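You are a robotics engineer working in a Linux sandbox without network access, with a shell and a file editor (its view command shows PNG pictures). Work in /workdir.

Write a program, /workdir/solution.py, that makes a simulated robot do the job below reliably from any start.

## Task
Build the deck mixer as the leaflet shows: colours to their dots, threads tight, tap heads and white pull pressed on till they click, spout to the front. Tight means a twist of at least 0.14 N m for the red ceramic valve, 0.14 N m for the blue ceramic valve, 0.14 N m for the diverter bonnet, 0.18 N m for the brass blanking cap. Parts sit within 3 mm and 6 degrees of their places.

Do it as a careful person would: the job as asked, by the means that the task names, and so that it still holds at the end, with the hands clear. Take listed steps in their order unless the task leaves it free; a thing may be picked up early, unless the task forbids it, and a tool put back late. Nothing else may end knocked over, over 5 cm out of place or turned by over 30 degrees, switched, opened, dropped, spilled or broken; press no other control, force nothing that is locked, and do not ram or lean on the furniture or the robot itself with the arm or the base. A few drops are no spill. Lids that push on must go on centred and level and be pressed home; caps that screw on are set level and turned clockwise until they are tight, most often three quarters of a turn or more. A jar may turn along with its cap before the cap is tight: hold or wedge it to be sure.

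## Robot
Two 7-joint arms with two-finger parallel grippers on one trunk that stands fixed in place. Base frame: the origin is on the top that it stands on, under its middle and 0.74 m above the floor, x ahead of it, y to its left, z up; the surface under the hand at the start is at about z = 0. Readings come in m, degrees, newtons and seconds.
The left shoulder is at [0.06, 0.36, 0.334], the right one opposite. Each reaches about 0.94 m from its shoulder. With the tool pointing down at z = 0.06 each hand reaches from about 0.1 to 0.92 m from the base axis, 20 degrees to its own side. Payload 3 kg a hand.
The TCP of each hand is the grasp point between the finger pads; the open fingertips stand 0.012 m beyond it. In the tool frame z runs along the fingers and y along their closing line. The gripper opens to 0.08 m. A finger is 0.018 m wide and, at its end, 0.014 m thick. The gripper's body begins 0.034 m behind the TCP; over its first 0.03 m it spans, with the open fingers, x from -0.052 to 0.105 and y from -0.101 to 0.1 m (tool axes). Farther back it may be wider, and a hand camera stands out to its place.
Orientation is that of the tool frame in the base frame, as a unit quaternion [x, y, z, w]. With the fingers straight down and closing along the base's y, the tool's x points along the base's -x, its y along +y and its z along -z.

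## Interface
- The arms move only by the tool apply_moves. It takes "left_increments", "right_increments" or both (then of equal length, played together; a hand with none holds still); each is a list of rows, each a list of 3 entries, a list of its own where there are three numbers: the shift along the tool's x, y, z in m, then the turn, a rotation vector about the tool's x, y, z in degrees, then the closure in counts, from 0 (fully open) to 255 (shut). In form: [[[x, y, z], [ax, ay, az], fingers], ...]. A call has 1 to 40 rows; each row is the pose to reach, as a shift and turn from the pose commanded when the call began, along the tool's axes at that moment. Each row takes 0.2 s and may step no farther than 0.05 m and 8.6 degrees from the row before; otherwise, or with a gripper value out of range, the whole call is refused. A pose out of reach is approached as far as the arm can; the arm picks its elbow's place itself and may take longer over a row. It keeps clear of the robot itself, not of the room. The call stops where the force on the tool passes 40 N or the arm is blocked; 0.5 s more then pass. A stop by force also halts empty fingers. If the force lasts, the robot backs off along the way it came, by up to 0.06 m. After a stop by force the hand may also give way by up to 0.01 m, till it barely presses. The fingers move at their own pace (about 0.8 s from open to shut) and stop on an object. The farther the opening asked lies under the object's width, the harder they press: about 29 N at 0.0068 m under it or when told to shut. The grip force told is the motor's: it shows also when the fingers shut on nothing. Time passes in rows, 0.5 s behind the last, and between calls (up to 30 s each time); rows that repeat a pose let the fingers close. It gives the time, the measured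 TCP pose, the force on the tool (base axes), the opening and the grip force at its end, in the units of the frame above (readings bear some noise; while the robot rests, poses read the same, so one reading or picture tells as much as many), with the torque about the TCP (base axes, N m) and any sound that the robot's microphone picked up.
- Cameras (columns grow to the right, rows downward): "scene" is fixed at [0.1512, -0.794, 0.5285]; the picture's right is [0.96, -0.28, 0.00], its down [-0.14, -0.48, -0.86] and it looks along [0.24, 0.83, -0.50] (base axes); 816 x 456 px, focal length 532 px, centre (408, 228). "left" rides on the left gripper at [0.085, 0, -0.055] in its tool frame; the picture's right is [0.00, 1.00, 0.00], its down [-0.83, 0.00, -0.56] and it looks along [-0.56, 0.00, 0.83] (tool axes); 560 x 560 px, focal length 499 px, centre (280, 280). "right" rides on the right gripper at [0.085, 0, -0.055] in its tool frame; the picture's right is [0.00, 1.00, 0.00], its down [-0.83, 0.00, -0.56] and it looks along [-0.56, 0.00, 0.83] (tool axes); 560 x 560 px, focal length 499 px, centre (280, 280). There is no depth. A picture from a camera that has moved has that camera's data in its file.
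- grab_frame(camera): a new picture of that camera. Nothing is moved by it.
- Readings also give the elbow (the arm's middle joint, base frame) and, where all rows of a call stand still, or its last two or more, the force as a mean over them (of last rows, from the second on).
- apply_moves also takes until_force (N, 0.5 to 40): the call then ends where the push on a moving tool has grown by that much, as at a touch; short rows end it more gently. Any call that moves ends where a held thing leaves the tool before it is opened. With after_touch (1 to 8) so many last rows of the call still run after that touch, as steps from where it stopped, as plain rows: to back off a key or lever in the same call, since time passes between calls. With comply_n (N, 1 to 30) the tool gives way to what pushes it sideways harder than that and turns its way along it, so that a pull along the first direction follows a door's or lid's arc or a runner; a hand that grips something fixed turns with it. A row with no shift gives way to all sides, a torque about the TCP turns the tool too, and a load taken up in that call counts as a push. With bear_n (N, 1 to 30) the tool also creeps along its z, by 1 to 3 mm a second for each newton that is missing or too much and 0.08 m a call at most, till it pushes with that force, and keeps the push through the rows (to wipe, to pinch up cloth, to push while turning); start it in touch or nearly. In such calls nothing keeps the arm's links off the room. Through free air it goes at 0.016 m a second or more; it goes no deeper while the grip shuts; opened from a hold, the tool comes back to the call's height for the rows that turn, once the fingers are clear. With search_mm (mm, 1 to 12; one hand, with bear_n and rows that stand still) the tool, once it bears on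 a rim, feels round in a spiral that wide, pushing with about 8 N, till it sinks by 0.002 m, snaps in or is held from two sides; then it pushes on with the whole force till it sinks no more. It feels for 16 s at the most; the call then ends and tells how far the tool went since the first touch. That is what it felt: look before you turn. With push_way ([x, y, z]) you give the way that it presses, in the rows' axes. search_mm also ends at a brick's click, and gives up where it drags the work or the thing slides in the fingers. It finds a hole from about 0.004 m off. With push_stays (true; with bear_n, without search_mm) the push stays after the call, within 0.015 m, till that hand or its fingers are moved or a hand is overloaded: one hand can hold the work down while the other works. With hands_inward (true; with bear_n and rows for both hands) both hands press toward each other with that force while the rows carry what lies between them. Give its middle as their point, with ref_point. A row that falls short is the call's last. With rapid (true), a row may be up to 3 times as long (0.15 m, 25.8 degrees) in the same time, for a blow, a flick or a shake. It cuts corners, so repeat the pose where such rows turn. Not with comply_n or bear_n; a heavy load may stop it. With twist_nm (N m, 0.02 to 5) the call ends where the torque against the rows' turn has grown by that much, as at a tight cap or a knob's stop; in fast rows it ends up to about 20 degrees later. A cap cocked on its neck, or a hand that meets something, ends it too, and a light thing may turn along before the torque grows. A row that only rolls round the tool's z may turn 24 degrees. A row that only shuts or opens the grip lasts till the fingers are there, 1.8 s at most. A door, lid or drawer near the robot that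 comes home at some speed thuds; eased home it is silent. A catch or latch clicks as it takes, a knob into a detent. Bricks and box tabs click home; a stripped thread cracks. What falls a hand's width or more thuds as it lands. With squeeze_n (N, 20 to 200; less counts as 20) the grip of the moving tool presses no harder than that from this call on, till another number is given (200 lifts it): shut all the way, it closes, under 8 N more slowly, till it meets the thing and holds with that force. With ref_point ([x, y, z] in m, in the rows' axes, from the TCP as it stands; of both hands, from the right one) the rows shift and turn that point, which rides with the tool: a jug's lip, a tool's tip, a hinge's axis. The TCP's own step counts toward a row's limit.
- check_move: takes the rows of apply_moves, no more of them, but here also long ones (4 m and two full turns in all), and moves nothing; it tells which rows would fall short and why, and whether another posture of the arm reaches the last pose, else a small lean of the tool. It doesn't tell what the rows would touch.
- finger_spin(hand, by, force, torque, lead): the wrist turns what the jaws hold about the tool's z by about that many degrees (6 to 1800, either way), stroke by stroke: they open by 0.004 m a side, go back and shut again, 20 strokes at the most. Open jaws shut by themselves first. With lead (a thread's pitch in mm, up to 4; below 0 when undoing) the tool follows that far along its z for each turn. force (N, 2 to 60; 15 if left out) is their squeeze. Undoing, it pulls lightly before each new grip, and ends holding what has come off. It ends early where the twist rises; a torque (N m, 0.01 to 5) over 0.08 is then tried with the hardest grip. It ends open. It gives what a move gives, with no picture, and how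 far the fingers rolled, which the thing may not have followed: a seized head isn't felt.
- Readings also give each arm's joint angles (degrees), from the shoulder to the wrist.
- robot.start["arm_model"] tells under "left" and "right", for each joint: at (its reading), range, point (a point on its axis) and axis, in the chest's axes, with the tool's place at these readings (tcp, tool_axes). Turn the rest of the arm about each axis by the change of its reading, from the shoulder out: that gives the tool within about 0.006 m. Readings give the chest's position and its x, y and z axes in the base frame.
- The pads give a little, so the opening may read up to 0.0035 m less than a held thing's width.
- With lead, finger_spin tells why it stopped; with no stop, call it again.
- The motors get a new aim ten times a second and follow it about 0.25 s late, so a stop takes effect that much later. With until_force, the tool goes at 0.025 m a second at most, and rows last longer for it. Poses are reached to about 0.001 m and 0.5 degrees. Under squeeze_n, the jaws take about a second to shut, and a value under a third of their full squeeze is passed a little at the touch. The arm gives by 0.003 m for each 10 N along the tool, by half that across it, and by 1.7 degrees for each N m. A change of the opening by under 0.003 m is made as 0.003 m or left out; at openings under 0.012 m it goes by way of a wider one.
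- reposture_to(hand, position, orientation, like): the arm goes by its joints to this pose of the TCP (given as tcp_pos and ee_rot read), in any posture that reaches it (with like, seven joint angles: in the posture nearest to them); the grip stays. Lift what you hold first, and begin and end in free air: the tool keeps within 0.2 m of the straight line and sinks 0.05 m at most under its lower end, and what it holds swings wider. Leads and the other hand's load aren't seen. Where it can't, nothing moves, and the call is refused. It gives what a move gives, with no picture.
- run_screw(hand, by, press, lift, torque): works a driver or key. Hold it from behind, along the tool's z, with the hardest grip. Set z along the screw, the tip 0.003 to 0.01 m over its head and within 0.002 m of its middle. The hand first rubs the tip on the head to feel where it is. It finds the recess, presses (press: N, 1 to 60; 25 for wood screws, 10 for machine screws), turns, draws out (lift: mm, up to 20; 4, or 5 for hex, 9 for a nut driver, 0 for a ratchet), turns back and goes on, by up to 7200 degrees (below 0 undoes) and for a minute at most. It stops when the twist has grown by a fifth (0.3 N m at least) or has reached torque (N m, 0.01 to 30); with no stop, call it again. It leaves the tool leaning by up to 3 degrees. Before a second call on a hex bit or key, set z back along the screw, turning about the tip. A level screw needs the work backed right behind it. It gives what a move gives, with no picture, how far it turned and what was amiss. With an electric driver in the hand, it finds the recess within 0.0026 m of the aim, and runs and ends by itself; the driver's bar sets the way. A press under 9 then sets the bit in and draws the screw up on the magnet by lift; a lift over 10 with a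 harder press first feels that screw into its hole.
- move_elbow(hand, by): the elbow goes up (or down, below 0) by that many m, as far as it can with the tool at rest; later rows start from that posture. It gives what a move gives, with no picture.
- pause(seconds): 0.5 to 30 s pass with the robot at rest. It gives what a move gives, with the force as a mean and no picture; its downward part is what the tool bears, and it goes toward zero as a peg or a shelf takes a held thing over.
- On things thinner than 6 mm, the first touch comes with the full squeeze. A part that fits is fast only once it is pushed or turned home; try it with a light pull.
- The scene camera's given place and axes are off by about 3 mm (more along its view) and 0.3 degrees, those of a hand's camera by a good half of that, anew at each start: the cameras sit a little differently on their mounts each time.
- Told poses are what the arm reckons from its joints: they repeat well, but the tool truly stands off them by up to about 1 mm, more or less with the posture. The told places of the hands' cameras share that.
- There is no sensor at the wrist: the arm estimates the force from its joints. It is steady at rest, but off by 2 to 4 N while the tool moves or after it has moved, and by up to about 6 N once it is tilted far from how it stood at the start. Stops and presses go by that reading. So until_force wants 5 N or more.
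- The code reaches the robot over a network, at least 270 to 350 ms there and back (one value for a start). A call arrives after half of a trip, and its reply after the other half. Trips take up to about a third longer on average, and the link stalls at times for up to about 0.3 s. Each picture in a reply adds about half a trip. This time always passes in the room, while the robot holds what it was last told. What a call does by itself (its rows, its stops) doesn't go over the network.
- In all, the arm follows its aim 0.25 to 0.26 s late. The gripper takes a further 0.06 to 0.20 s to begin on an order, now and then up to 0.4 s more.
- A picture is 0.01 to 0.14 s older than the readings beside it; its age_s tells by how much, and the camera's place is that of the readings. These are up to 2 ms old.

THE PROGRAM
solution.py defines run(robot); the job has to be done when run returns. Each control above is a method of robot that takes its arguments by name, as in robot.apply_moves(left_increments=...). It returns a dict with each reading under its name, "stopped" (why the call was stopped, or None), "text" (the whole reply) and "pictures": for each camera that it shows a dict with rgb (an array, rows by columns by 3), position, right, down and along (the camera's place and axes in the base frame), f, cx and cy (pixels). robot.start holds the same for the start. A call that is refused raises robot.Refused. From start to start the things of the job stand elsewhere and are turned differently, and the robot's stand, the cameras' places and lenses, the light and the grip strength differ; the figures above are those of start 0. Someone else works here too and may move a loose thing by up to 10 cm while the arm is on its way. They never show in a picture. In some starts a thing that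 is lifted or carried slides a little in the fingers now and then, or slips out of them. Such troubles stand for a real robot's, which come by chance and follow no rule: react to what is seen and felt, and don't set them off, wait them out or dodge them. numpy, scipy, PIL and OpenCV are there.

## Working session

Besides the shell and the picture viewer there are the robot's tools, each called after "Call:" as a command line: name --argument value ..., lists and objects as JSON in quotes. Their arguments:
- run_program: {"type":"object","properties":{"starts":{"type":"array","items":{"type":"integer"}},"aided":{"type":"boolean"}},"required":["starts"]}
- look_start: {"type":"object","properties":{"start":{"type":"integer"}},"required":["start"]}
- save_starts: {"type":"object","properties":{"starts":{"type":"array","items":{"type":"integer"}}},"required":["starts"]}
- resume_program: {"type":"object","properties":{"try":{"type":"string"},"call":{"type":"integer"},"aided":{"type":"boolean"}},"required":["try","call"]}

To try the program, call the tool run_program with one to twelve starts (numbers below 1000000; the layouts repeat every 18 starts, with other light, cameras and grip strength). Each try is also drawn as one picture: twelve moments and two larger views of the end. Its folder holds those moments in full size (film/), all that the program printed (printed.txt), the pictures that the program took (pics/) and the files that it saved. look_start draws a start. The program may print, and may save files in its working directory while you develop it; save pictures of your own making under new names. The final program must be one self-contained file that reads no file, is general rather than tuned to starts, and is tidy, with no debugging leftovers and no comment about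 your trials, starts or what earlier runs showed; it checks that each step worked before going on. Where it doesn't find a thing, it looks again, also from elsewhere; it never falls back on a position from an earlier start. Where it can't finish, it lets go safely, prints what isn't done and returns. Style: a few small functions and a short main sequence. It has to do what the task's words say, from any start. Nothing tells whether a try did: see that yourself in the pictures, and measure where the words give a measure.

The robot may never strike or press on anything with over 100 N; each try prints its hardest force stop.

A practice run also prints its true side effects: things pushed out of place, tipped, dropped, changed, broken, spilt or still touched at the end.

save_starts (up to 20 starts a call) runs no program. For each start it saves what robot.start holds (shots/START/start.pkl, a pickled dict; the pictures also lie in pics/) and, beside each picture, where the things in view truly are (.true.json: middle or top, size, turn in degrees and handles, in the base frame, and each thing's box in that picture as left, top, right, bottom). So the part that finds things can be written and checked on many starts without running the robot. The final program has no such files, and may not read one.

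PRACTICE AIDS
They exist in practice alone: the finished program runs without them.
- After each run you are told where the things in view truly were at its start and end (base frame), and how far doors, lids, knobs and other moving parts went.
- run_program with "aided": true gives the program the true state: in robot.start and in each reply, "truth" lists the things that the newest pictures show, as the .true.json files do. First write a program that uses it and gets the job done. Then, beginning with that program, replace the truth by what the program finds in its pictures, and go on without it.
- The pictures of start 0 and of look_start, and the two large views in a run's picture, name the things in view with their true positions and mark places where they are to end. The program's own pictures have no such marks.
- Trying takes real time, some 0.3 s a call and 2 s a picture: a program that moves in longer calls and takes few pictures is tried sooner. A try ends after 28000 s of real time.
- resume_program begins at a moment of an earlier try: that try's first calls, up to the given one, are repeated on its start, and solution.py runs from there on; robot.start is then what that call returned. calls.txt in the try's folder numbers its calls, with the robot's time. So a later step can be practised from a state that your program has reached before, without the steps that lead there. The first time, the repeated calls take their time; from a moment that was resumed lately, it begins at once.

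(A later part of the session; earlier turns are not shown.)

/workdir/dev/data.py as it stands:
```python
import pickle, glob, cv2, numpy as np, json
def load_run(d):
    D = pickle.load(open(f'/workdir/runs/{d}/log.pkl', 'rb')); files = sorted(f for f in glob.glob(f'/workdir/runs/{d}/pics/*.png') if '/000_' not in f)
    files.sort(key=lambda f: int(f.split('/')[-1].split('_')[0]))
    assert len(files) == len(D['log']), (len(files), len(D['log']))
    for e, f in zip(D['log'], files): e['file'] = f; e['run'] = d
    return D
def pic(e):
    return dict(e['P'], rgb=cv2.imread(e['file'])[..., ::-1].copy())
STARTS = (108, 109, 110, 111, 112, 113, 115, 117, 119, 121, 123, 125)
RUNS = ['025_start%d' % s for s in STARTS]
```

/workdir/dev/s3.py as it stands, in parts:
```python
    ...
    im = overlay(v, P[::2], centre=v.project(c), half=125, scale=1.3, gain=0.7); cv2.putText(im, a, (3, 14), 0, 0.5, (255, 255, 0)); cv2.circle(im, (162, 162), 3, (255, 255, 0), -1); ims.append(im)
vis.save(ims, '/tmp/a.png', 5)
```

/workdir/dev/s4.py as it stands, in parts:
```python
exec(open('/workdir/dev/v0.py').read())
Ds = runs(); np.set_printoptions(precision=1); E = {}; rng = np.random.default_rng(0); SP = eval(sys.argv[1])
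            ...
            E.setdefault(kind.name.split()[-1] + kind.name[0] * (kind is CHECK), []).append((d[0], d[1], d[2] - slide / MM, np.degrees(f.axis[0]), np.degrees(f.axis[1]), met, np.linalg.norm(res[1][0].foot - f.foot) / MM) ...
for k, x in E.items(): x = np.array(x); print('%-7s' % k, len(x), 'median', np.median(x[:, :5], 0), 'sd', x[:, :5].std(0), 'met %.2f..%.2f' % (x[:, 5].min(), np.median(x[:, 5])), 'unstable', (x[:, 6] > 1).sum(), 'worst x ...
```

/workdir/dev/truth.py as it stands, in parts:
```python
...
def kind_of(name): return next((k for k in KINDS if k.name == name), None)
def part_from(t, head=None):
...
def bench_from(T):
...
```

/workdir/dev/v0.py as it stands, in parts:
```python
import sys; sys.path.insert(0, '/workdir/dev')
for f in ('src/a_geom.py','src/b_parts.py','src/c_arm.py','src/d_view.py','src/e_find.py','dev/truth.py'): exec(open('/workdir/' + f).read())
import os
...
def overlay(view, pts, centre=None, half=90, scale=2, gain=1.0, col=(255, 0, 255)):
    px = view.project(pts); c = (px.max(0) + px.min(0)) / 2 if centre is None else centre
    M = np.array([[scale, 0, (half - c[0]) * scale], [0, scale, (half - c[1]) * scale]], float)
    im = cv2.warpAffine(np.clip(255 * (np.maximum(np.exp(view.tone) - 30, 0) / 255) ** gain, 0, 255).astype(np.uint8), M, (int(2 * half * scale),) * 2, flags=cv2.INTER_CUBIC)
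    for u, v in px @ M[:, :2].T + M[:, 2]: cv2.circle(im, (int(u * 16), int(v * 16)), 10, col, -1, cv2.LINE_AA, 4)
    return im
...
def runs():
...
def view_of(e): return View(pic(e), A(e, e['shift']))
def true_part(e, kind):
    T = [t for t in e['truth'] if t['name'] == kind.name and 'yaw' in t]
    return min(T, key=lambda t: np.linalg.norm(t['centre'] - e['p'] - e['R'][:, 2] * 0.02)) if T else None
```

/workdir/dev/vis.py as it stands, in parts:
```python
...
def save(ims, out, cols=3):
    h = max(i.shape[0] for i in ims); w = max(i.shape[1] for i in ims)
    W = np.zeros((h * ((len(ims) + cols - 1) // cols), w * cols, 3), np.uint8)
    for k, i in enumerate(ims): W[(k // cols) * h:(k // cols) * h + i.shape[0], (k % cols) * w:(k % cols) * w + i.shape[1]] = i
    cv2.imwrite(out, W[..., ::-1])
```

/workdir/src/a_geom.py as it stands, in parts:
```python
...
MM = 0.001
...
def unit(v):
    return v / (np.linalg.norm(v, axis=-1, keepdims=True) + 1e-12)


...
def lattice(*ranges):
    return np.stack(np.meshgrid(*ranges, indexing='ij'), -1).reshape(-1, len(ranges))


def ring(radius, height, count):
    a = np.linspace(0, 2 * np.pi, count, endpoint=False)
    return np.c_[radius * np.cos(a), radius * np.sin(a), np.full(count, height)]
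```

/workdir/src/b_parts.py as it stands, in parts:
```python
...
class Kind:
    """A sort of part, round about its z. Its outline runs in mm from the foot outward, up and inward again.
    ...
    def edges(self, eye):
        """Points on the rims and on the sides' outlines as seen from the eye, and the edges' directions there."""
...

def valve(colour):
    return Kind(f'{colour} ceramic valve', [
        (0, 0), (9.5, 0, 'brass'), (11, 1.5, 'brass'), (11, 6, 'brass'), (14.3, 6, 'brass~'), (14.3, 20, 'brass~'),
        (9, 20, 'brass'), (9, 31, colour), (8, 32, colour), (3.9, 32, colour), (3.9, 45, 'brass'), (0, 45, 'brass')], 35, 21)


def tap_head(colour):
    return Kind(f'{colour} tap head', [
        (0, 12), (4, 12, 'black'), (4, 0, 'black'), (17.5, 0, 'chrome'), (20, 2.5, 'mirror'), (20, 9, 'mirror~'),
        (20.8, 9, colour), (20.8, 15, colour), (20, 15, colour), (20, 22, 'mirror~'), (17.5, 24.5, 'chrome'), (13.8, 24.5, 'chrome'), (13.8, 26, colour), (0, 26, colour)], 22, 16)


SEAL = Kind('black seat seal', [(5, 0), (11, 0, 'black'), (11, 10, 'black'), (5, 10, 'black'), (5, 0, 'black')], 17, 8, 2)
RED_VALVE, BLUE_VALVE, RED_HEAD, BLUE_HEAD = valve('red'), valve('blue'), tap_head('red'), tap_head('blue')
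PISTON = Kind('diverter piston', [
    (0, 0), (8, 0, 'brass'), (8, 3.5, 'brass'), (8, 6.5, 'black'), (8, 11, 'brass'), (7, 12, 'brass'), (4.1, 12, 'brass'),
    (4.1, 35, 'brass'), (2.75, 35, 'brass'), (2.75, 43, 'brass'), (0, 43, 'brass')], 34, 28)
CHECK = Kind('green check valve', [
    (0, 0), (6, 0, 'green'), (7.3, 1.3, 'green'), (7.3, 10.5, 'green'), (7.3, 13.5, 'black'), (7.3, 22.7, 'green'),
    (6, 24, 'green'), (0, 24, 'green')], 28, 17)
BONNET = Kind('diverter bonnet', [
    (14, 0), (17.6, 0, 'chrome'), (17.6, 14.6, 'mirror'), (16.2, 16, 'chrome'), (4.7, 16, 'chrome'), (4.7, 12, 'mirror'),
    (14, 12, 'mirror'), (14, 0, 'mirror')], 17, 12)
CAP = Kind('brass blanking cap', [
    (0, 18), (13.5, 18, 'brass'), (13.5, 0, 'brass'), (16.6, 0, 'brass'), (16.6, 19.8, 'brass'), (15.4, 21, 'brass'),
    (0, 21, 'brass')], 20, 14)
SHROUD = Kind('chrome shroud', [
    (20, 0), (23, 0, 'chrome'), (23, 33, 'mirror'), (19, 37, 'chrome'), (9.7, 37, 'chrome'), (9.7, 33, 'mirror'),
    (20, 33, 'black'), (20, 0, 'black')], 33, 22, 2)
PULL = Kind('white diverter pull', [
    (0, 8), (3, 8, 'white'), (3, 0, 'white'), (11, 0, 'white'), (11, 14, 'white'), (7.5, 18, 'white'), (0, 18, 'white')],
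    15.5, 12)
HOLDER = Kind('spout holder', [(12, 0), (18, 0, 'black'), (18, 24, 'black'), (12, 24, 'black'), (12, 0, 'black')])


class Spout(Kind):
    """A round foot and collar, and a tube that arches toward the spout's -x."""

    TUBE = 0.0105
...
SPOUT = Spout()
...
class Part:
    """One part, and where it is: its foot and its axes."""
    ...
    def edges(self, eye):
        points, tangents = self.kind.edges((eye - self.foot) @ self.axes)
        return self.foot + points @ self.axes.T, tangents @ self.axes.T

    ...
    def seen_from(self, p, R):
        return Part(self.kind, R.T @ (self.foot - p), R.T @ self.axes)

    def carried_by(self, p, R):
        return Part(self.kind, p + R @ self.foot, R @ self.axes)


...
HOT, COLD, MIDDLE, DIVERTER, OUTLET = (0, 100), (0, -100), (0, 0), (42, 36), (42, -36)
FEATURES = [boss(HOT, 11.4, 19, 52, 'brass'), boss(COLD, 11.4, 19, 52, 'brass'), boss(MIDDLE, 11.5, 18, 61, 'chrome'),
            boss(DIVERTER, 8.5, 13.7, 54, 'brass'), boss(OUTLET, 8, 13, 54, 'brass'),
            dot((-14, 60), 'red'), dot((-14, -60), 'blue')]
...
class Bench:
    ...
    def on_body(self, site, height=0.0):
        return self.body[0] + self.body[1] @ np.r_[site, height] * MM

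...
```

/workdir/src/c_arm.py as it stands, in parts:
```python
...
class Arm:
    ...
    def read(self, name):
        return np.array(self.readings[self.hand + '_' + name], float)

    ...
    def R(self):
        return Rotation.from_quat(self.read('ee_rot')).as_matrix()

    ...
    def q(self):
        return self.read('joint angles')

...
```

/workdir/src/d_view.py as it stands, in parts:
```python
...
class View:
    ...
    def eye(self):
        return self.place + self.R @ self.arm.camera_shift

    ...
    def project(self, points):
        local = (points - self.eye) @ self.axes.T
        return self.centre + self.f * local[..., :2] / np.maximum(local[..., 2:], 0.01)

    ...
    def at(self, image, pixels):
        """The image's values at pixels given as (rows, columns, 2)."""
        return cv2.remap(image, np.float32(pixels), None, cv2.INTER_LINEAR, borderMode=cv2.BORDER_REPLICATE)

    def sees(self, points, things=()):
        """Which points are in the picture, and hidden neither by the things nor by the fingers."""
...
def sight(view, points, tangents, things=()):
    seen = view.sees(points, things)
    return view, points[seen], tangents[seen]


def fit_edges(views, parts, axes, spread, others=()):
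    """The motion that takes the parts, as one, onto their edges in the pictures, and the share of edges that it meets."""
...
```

```bash
cd /workdir; cat > dev/s5.py <<'E'
exec(open('/workdir/dev/v0.py').read())
Ds = runs(); np.set_printoptions(precision=1); S = {}
for D in Ds[:11]:
    for i, e in enumerate(D['log'][:-2]):
        h = D['log'][i + 1]
        if not e['tag'].startswith('hover') or 'spout' in e['tag'] or not h['tag'].startswith('held'): continue
        kind = kind_of(e['tag'][6:]); t = true_part(e, kind)
        if t is None or t['tilt'] > 0 or e['R'][2, 2] > -0.99 or abs(h['p'][2] - t['centre'][2] + kind.height / 2 - kind.grip - 0.06) > 0.0012: continue
        if kind in (RED_VALVE, RED_HEAD) or len(S.get(kind, ())) >= 10: continue
        p = part_from(t); p.foot[2] = 0.006 * (p.foot[2] > 0.003); ve, v = view_of(e), view_of(h); p = p.carried_by(*fit_edges([ve], [p], np.eye(3), (2.5, 2.5, 0, 0, 0, 0))[:2])
        pred = p.seen_from(h['p'] + h['R'][:, 2] * 0.06, h['R']); pred.foot[1] = 0; w = pred.carried_by(v.p, v.R); f = w.carried_by(*fit_edges([v], [w], v.R, (2, 1, 2, 0, 0, 0))[:2])
        S.setdefault(kind, []).append((ve, p, v, w, (f.foot - w.foot) @ v.R))
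def resp(v, P, T):
    px = v.project(P); al = unit(v.project(P + 1e-4 * T) - px); n = al[..., ::-1] * [1, -1]
    g = np.linalg.norm(v.at(v.tone, px + 0.75 * n) - v.at(v.tone, px - 0.75 * n), axis=2); return g / (g + 0.1)
ims = []
for kind, rows in S.items():
    med = np.median([r[4] for r in rows], 0) * [1, 0, 1]; out = []
    sights = [(v, w.carried_by(v.R @ (d - med), np.eye(3))) for _, _, v, w, d in rows] + [(r[0], r[1]) for r in rows]
    g = lattice(np.arange(-1.6, 1.61, 0.1), np.arange(-2.4, 2.41, 0.2))
    for r, z in kind.corners[1:]:
        if r == 0: continue
        tot = np.zeros(len(g)); n = 0
        for v, part in sights:
            u = ring(1, 0, 60) @ part.axes.T; ok = v.sees(part.foot + part.axis * z + u * r, [part])
            if ok.sum() < 3: continue
            P = part.foot + part.axis * (z + g[:, 1] * MM)[:, None, None] + u[ok] * (r + g[:, 0] * MM)[:, None, None]; tot += resp(v, P, np.cross(part.axis, u[ok])).sum(1); n += ok.sum()
        if n > 100: k = (tot / n - 0.004 * (g ** 2).sum(1)).argmax(); out.append('(%.1f,%.1f)>(%.1f,%.1f) %.2f' % (r / MM, z / MM, r / MM + g[k, 0], z / MM + g[k, 1], tot[k] / n))
    print(kind.name, len(rows), *out)
    v, part = sights[2]; ims.append(overlay(v, sight(v, *part.edges(v.eye), [part])[1][::2], half=max(75, kind.radius * 6500), scale=190 / max(75, kind.radius * 6500), gain=0.6))
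vis.save(ims, '/tmp/a.png', 5)
E
timeout 550 python3 dev/s5.py
```

```text
black seat seal 10 (11.0,0.0)>(10.8,0.8) 0.74 (11.0,10.0)>(11.0,9.2) 0.55 (5.0,10.0)>(5.0,9.8) 0.63 (5.0,0.0)>(4.7,2.0) 0.67
blue ceramic valve 8 (9.5,0.0)>(10.3,0.2) 0.78 (11.0,1.5)>(10.9,0.9) 0.77 (14.3,6.0)>(13.3,4.6) 0.49 (14.3,20.0)>(13.8,19.2) 0.61 (9.0,20.0)>(9.1,19.8) 0.76 (9.0,31.0)>(9.0,30.8) 0.65 (8.0,32.0)>(8.0,31.8) 0.66 (3.9,32.0)>(3.8,31.6) 0.73 (3.9,45.0)>(4.0,43.8) 0.76
diverter piston 10 (8.0,0.0)>(8.1,1.0) 0.80 (8.0,3.5)>(8.3,3.9) 0.78 (8.0,6.5)>(8.4,4.1) 0.78 (8.0,11.0)>(8.2,11.2) 0.76 (7.0,12.0)>(8.2,11.2) 0.76 (4.1,12.0)>(4.2,11.6) 0.60 (4.1,35.0)>(4.4,34.0) 0.68 (2.8,35.0)>(3.1,35.0) 0.72 (2.8,43.0)>(3.2,42.2) 0.68
green check valve 10 (6.0,0.0)>(6.9,0.6) 0.77 (7.3,1.3)>(7.2,0.9) 0.64 (7.3,10.5)>(7.4,10.5) 0.82 (7.3,13.5)>(7.3,13.1) 0.79 (7.3,22.7)>(7.4,22.9) 0.63 (6.0,24.0)>(7.3,22.8) 0.64
diverter bonnet 6 (17.6,0.0)>(17.4,1.2) 0.37 (17.6,14.6)>(17.5,14.6) 0.58 (16.2,16.0)>(15.4,16.6) 0.66 (4.7,16.0)>(5.1,16.2) 0.76 (4.7,12.0)>(5.1,11.8) 0.68
brass blanking cap 10 (16.6,0.0)>(16.6,0.0) 0.64 (16.6,19.8)>(16.8,19.4) 0.65 (15.4,21.0)>(15.3,20.8) 0.62
chrome shroud 10 (23.0,0.0)>(23.1,0.2) 0.47 (23.0,33.0)>(23.1,33.4) 0.63 (19.0,37.0)>(19.6,37.0) 0.68 (9.7,37.0)>(9.7,36.8) 0.75 (9.7,33.0)>(10.4,35.4) 0.58
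white diverter pull 10 (11.0,0.0)>(10.9,1.6) 0.76 (11.0,14.0)>(11.1,14.0) 0.73 (7.5,18.0)>(7.0,18.0) 0.52
blue tap head 9 (20.0,2.5)>(18.8,0.5) 0.42 (20.8,9.0)>(21.4,9.8) 0.67 (20.8,15.0)>(21.2,16.6) 0.55 (20.0,15.0)>(21.1,16.4) 0.54 (20.0,22.0)>(20.7,22.8) 0.48 (17.5,24.5)>(18.1,25.9) 0.71 (13.8,24.5)>(14.0,25.9) 0.78 (13.8,26.0)>(14.1,26.2) 0.73
```

View /tmp/a.png

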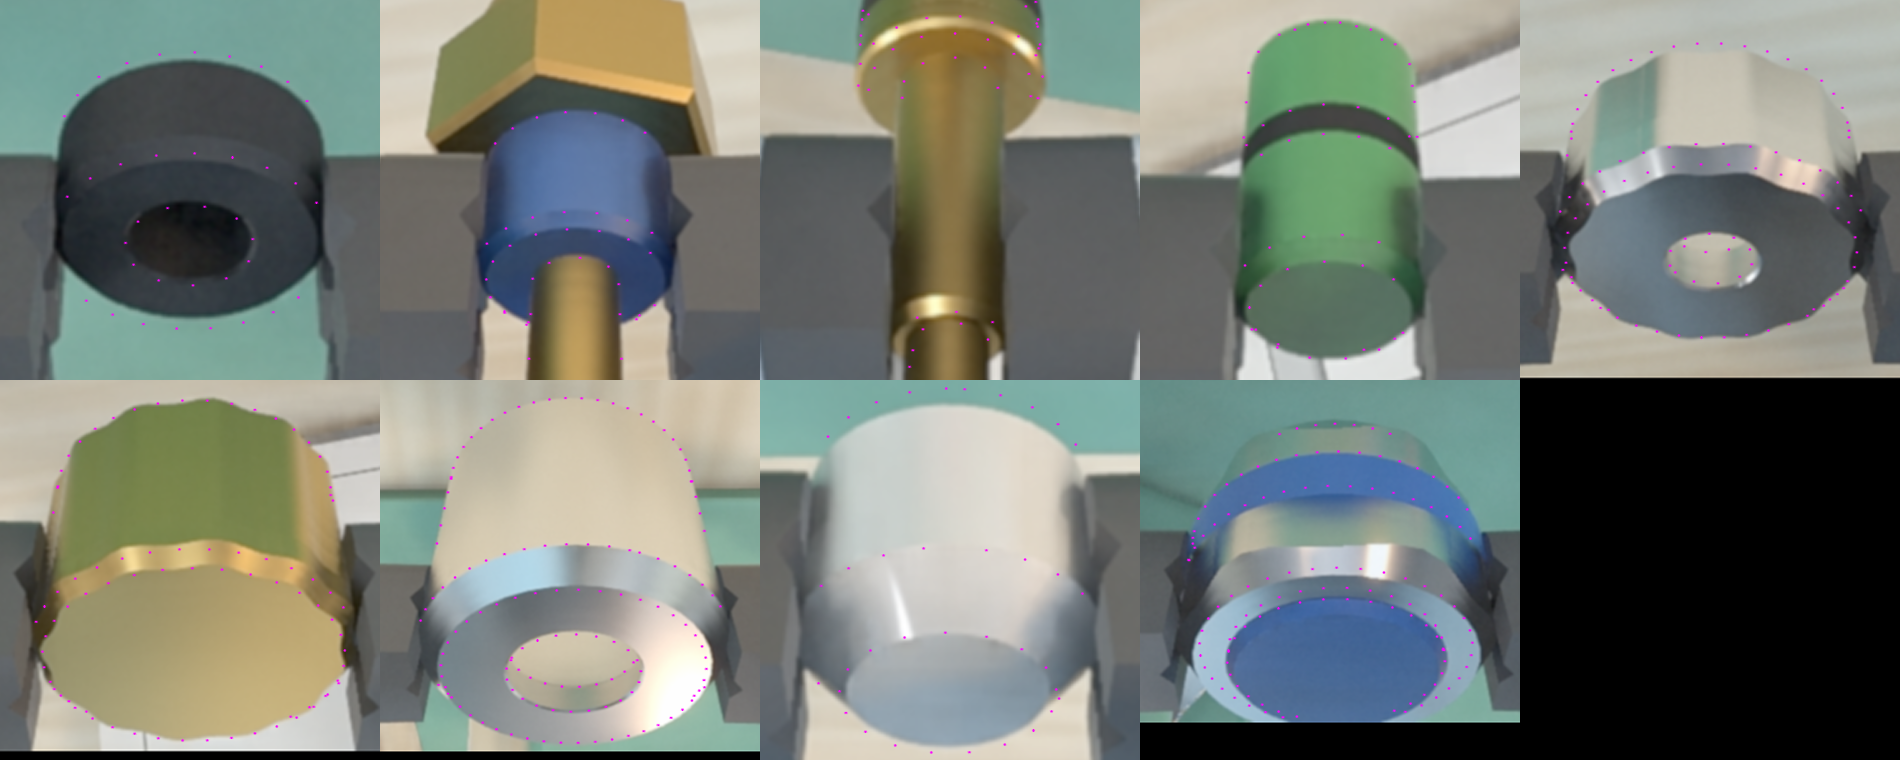

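```bash
cd /workdir; python3 - <<'E'
s=open('src/b_parts.py').read()
a=s.index("def valve(colour):"); b=s.index("HOLDER = Kind(")
s=s[:a]+'''def valve(colour):
    return Kind(f'{colour} ceramic valve', [
        (0, 0), (10, 0, 'brass'), (11, 1, 'brass'), (11, 6, 'brass'), (14.3, 6, 'brass~'), (14.3, 20, 'brass~'),
        (9, 20, 'brass'), (9, 30.9, colour), (8, 31.9, colour), (4, 31.9, colour), (4, 44, 'brass'), (3, 45, 'brass'),
        (0, 45, 'brass')], 35, 21)


def tap_head(colour):
    return Kind(f'{colour} tap head', [
        (0, 12), (4.3, 12, 'black'), (4.3, 0, 'black'), (18, 0, 'chrome'), (20.5, 2.5, 'mirror'), (20.5, 10, 'mirror~'),
        (21.2, 10, colour), (21.2, 16.4, colour), (20.5, 16.4, colour), (20.5, 23, 'mirror~'), (18, 25.9, 'chrome'),
        (14, 25.9, 'chrome'), (14, 26.9, colour), (0, 26.9, colour)], 22, 16)


SEAL = Kind('black seat seal', [
    (5, 0), (10, 0, 'black'), (11, 0.9, 'black'), (11, 9.1, 'black'), (10, 10, 'black'), (5, 10, 'black'), (5, 0, 'black')],
    17, 8, count=2)
RED_VALVE, BLUE_VALVE, RED_HEAD, BLUE_HEAD = valve('red'), valve('blue'), tap_head('red'), tap_head('blue')
PISTON = Kind('diverter piston', [
    (0, 0), (7.2, 0, 'brass'), (8.2, 1, 'brass'), (8.2, 4, 'brass'), (8.2, 7.5, 'black'), (8.2, 11.2, 'brass'),
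    (7.3, 12, 'brass'), (4.3, 12, 'brass'), (4.3, 34, 'brass'), (3.1, 35, 'brass'), (3.1, 42.3, 'brass'), (2.4, 43, 'brass'),
    (0, 43, 'brass')], 34, 28)
CHECK = Kind('green check valve', [
    (0, 0), (6.1, 0, 'green'), (7.3, 1.2, 'green'), (7.3, 10.6, 'green'), (7.3, 13.3, 'black'), (7.3, 22.8, 'green'),
    (6.1, 24, 'green'), (0, 24, 'green')], 28, 17)
BONNET = Kind('diverter bonnet', [
    (14, 0), (16, 0, 'chrome'), (17.5, 1.4, 'mirror'), (17.5, 14.6, 'mirror'), (15.9, 16.2, 'chrome'), (5.1, 16.2, 'chrome'),
    (5.1, 12, 'mirror'), (14, 12, 'mirror'), (14, 0, 'mirror')], 17, 12)
CAP = Kind('brass blanking cap', [
    (0, 18), (13.5, 18, 'brass'), (13.5, 0, 'brass'), (16.6, 0, 'brass'), (16.6, 19.6, 'brass'), (15.3, 20.9, 'brass'),
    (0, 20.9, 'brass')], 20, 14)
SHROUD = Kind('chrome shroud', [
    (20, 0), (23, 0, 'chrome'), (23, 33.4, 'mirror'), (19.5, 37, 'chrome'), (9.8, 37, 'chrome'), (9.8, 33, 'mirror'),
    (20, 33, 'black'), (20, 0, 'black')], 33, 22, count=2)
PULL = Kind('white diverter pull', [
    (0, 8), (3.2, 8, 'white'), (3.2, 0, 'white'), (9.5, 0, 'white'), (11, 1.5, 'white'), (11, 14, 'white'), (7, 18, 'white'),
    (0, 18, 'white')], 15.5, 12)
'''+s[b:]
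open('src/b_parts.py','w').write(s)
E
export OMP_NUM_THREADS=1 OPENBLAS_NUM_THREADS=1; (timeout 500 python3 dev/s4.py "(1.5,0.7,3,1,3,0)" > /tmp/f1.txt &  
cat > /tmp/q.py <<'E'
exec(open('/workdir/dev/v0.py').read())
Ds = runs(); np.set_printoptions(precision=1); rng=np.random.default_rng(0); E={}; ims=[]
FIT=[(SEAL,HOT,36),(SEAL,COLD,36),(RED_VALVE,HOT,46),(BLUE_VALVE,COLD,46),(PISTON,DIVERTER,36),(CHECK,OUTLET,36),(BONNET,DIVERTER,44),(CAP,OUTLET,43),(SHROUD,HOT,36),(SHROUD,COLD,36),(RED_HEAD,HOT,78),(BLUE_HEAD,COLD,78),(PULL,DIVERTER,71),(SPOUT,MIDDLE,36)]
for D in Ds[:11]:
    n=0; b=bench_from([t for e in D['log'][:12] for t in e['truth']])
    for i,e in enumerate(D['log']):
        if e['tag'].startswith('after'): n+=1
        if not e['tag'].startswith('above') or n>12: continue
        kind,site,_=FIT[n]
        if kind.name!=e['tag'][6:]: break
        v=view_of(e); held=part_from(true_part(e,kind)); fitted=[Part(k,np.r_[s,z]*MM,np.eye(3)) for k,s,z in FIT[:n]]; res=[]
        for j in range(3):
            p=b.body[0]+np.r_[rng.normal(size=2)*0.0015*(j>0),0]; R=b.body[1]
            sh,sp,met=fit_edges([v],[f.carried_by(p,R) for f in FEATURES+fitted],np.eye(3),(2,2,0.7,0,0,0.5),[held]); res.append((sh+sp@(p+R@np.r_[site,52]*MM)-b.on_body(site,52))/MM)
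        E.setdefault(n,[]).append((*res[0],met,np.ptp(res,axis=0).max()))
        if D is Ds[2] and n in(0,3,5,6,8,9,10,12):
            ps=[f.carried_by(sh+sp@p,sp@R) for f in FEATURES+fitted]; ims.append(overlay(v,sight(v,*map(np.concatenate,zip(*(q.edges(v.eye) for q in ps))),ps+[held])[1][::3],centre=np.array([280,190]),half=280,scale=0.85,gain=0.7)[76:400])
for n,x in E.items(): x=np.array(x); print(n,FIT[n][0].name,len(x),np.median(x[:,:3],0),x[:,:3].std(0),'met %.2f..%.2f'%(x[:,3].min(),np.median(x[:,3])),'spread',np.sort(x[:,4])[-3:])
vis.save(ims,'/tmp/a.png',4)
E
timeout 500 python3 /tmp/q.py > /tmp/f2.txt 2>&1; wait); cat /tmp/f1.txt /tmp/f2.txt
```

```text
seal    46 median [-0.6  0.1  0.3  0.4 -0.1] sd [0.8 0.5 0.5 0.3 0.2] met 0.65..0.71 unstable 0 worst x 2.7
valve   36 median [ 0.2  0.1 -0.1 -0.4 -0.1] sd [0.7 0.6 0.4 0.3 0.7] met 0.65..0.77 unstable 0 worst x 1.5
piston  22 median [-0.1  0.  -0.2 -0.1  0.1] sd [0.9 0.3 0.5 0.4 0.5] met 0.61..0.65 unstable 13 worst x 2.2
valveg  24 median [ 0.3 -0.1 -0.4 -0.  -0. ] sd [0.7 0.5 0.5 0.3 0.8] met 0.71..0.79 unstable 2 worst x 1.7
bonnet  14 median [ 0.9  0.1 -0.5 -0.9 -0.1] sd [0.7 0.3 0.6 0.4 0.2] met 0.46..0.47 unstable 0 worst x 2.7
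cap     24 median [ 0.2  0.  -0.   0.3  0.1] sd [0.6 0.4 0.4 0.3 0.4] met 0.49..0.51 unstable 0 worst x 2.0
shroud  42 median [ 0.1 -0.1 -0.4  0.  -0. ] sd [ 0.8  0.5 13.4  0.3  0.3] met 0.09..0.72 unstable 3 worst x 1.7
head    42 median [ 0.4  0.1 -0.8 -0.3  0.1] sd [0.7 0.6 0.4 0.2 0.3] met 0.58..0.63 unstable 1 worst x 2.2
pull    24 median [-0.8  0.   0.1  0.4 -0.1] sd [0.8 0.3 0.4 0.3 0.4] met 0.62..0.73 unstable 0 worst x 2.0
0 black seat seal 11 [ 0.9 -0.1  0.4] [0.6 0.4 0.3] met 0.57..0.63 spread [0.2 0.2 0.4]
1 black seat seal 11 [ 2.4 -0.2 -1.8] [1.  0.5 0.8] met 0.58..0.59 spread [2.7 2.8 2.8]
2 red ceramic valve 10 [ 1.  -0.1  0.4] [0.7 0.3 0.3] met 0.55..0.59 spread [0.2 0.2 0.2]
3 blue ceramic valve 9 [ 1.9 -0.1 -1.6] [1.2 0.4 1.1] met 0.52..0.56 spread [2.  2.3 2.4]
4 diverter piston 9 [-0.5 -0.1  0.8] [0.5 0.2 0.4] met 0.47..0.50 spread [0.1 0.1 0.1]
5 green check valve 9 [-0.6 -0.2  0.3] [0.7 0.3 0.4] met 0.45..0.50 spread [0.1 0.2 1.3]
6 diverter bonnet 9 [-0.5 -0.1  0.1] [0.5 0.3 0.3] met 0.49..0.52 spread [0.1 0.1 0.2]
7 brass blanking cap 9 [-1.2 -0.6  0.6] [0.8 0.7 0.5] met 0.47..0.49 spread [0.2 0.4 0.6]
8 chrome shroud 9 [-0.4  0.3  0.2] [0.6 0.8 0.5] met 0.51..0.60 spread [0.2 0.5 2. ]
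9 chrome shroud 8 [-1.8  0.1  0.7] [0.7 0.7 1. ] met 0.45..0.63 spread [0.1 0.1 4.2]
10 red tap head 8 [-1.2  0.   0. ] [0.5 0.7 0.7] met 0.56..0.59 spread [0.1 0.2 0.2]
11 blue tap head 8 [-1.7  0.3  0.1] [0.9 0.7 0.5] met 0.48..0.61 spread [0.1 0.1 0.3]
12 white diverter pull 8 [-1.6 -0.2  1.2] [0.6 0.5 0.8] met 0.47..0.52 spread [0.2 0.7 0.8]
```

View /tmp/a.png

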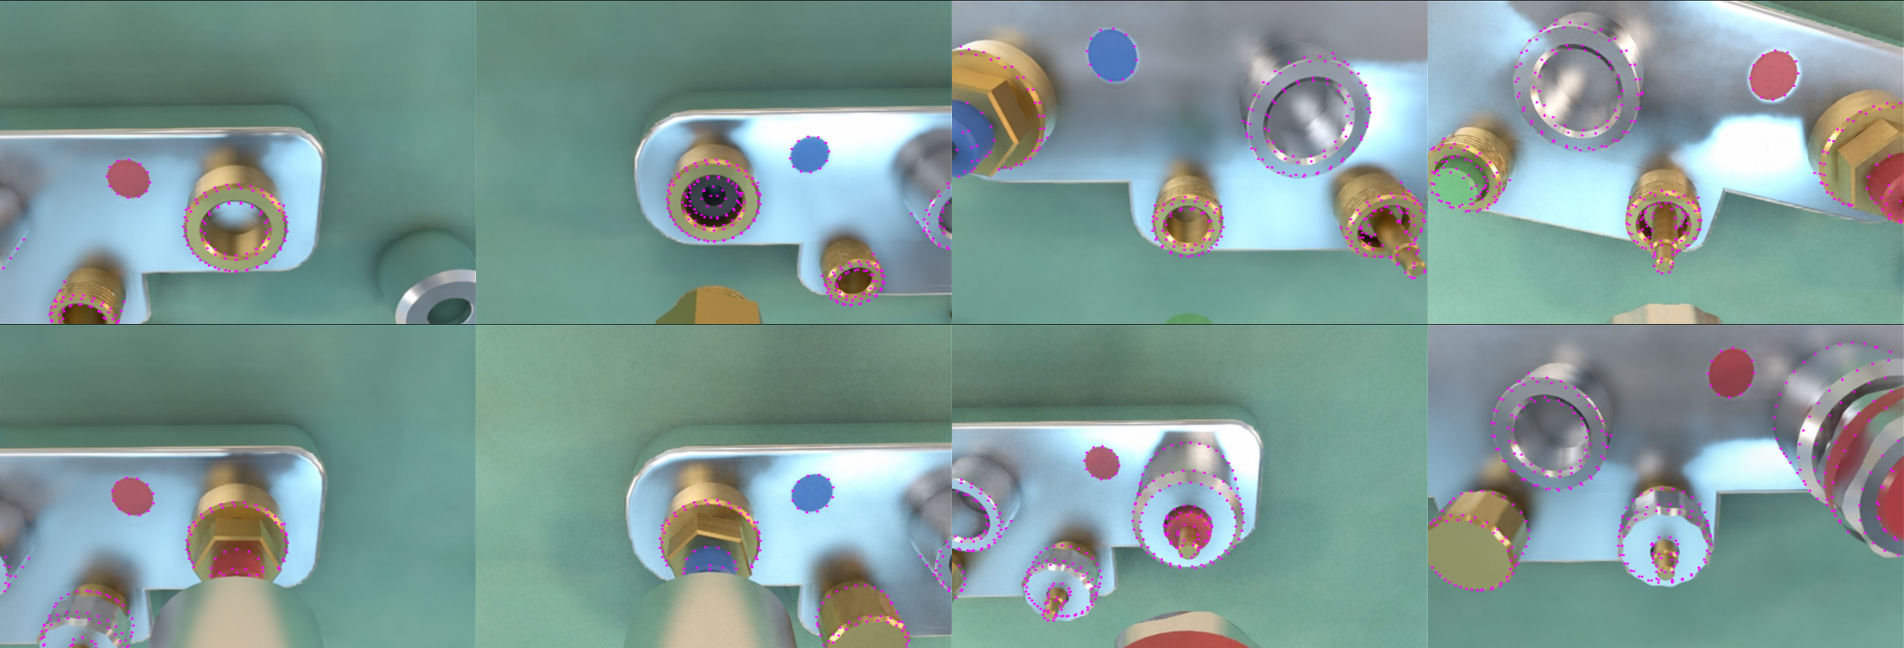

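```bash
cd /workdir; ls; ls src dev; wc -l src/*; cat dev/build.sh
```

```text
dev
pics
runs
shots
solution.py
src
start0
dev:
aid.py
build.sh
c1.py
c2.py
cal.pkl
data.py
dry.sh
e1.py
e10.py
e11.py
e12.py
e13.py
e14.py
e15.py
e16.py
e2.py
e3.py
e4.py
e5.py
e6.py
e7.py
e8.py
e9.py
fake.py
job0.py
kin0.py
lib0.py
looks.txt
lst.py
m1.py
m2.py
mont.py
o1.py
o10.py
o2.py
o3.py
o4.py
o5.py
o6.py
o7.py
o8.py
o9.py
s1.py
s1.sh
s2.py
s3.py
s4.py
s5.py
samples.pkl
t0.pkl
t1.pkl
t10.pkl
t11.pkl
t12.pkl
t13.pkl
t14.pkl
t15.pkl
t16.pkl
t17.pkl
t2.pkl
t3.pkl
t4.pkl
t5.pkl
t6.pkl
t7.pkl
t8.pkl
t9.pkl
teyes.py
truth.py
v0.py
v1.py
v2.py
vis.py

src:
a_geom.py
b_parts.py
c_arm.py
d_view.py
e_find.py
f_plan.py
g_work.py
   54 src/a_geom.py
  235 src/b_parts.py
  310 src/c_arm.py
  224 src/d_view.py
  186 src/e_find.py
  112 src/f_plan.py
  154 src/g_work.py
 1275 total
cd /workdir && cat src/a_geom.py src/b_parts.py src/c_arm.py src/f_plan.py src/g_work.py dev/truth.py dev/teyes.py dev/$1 > solution.py && python3 -c "import solution"
```

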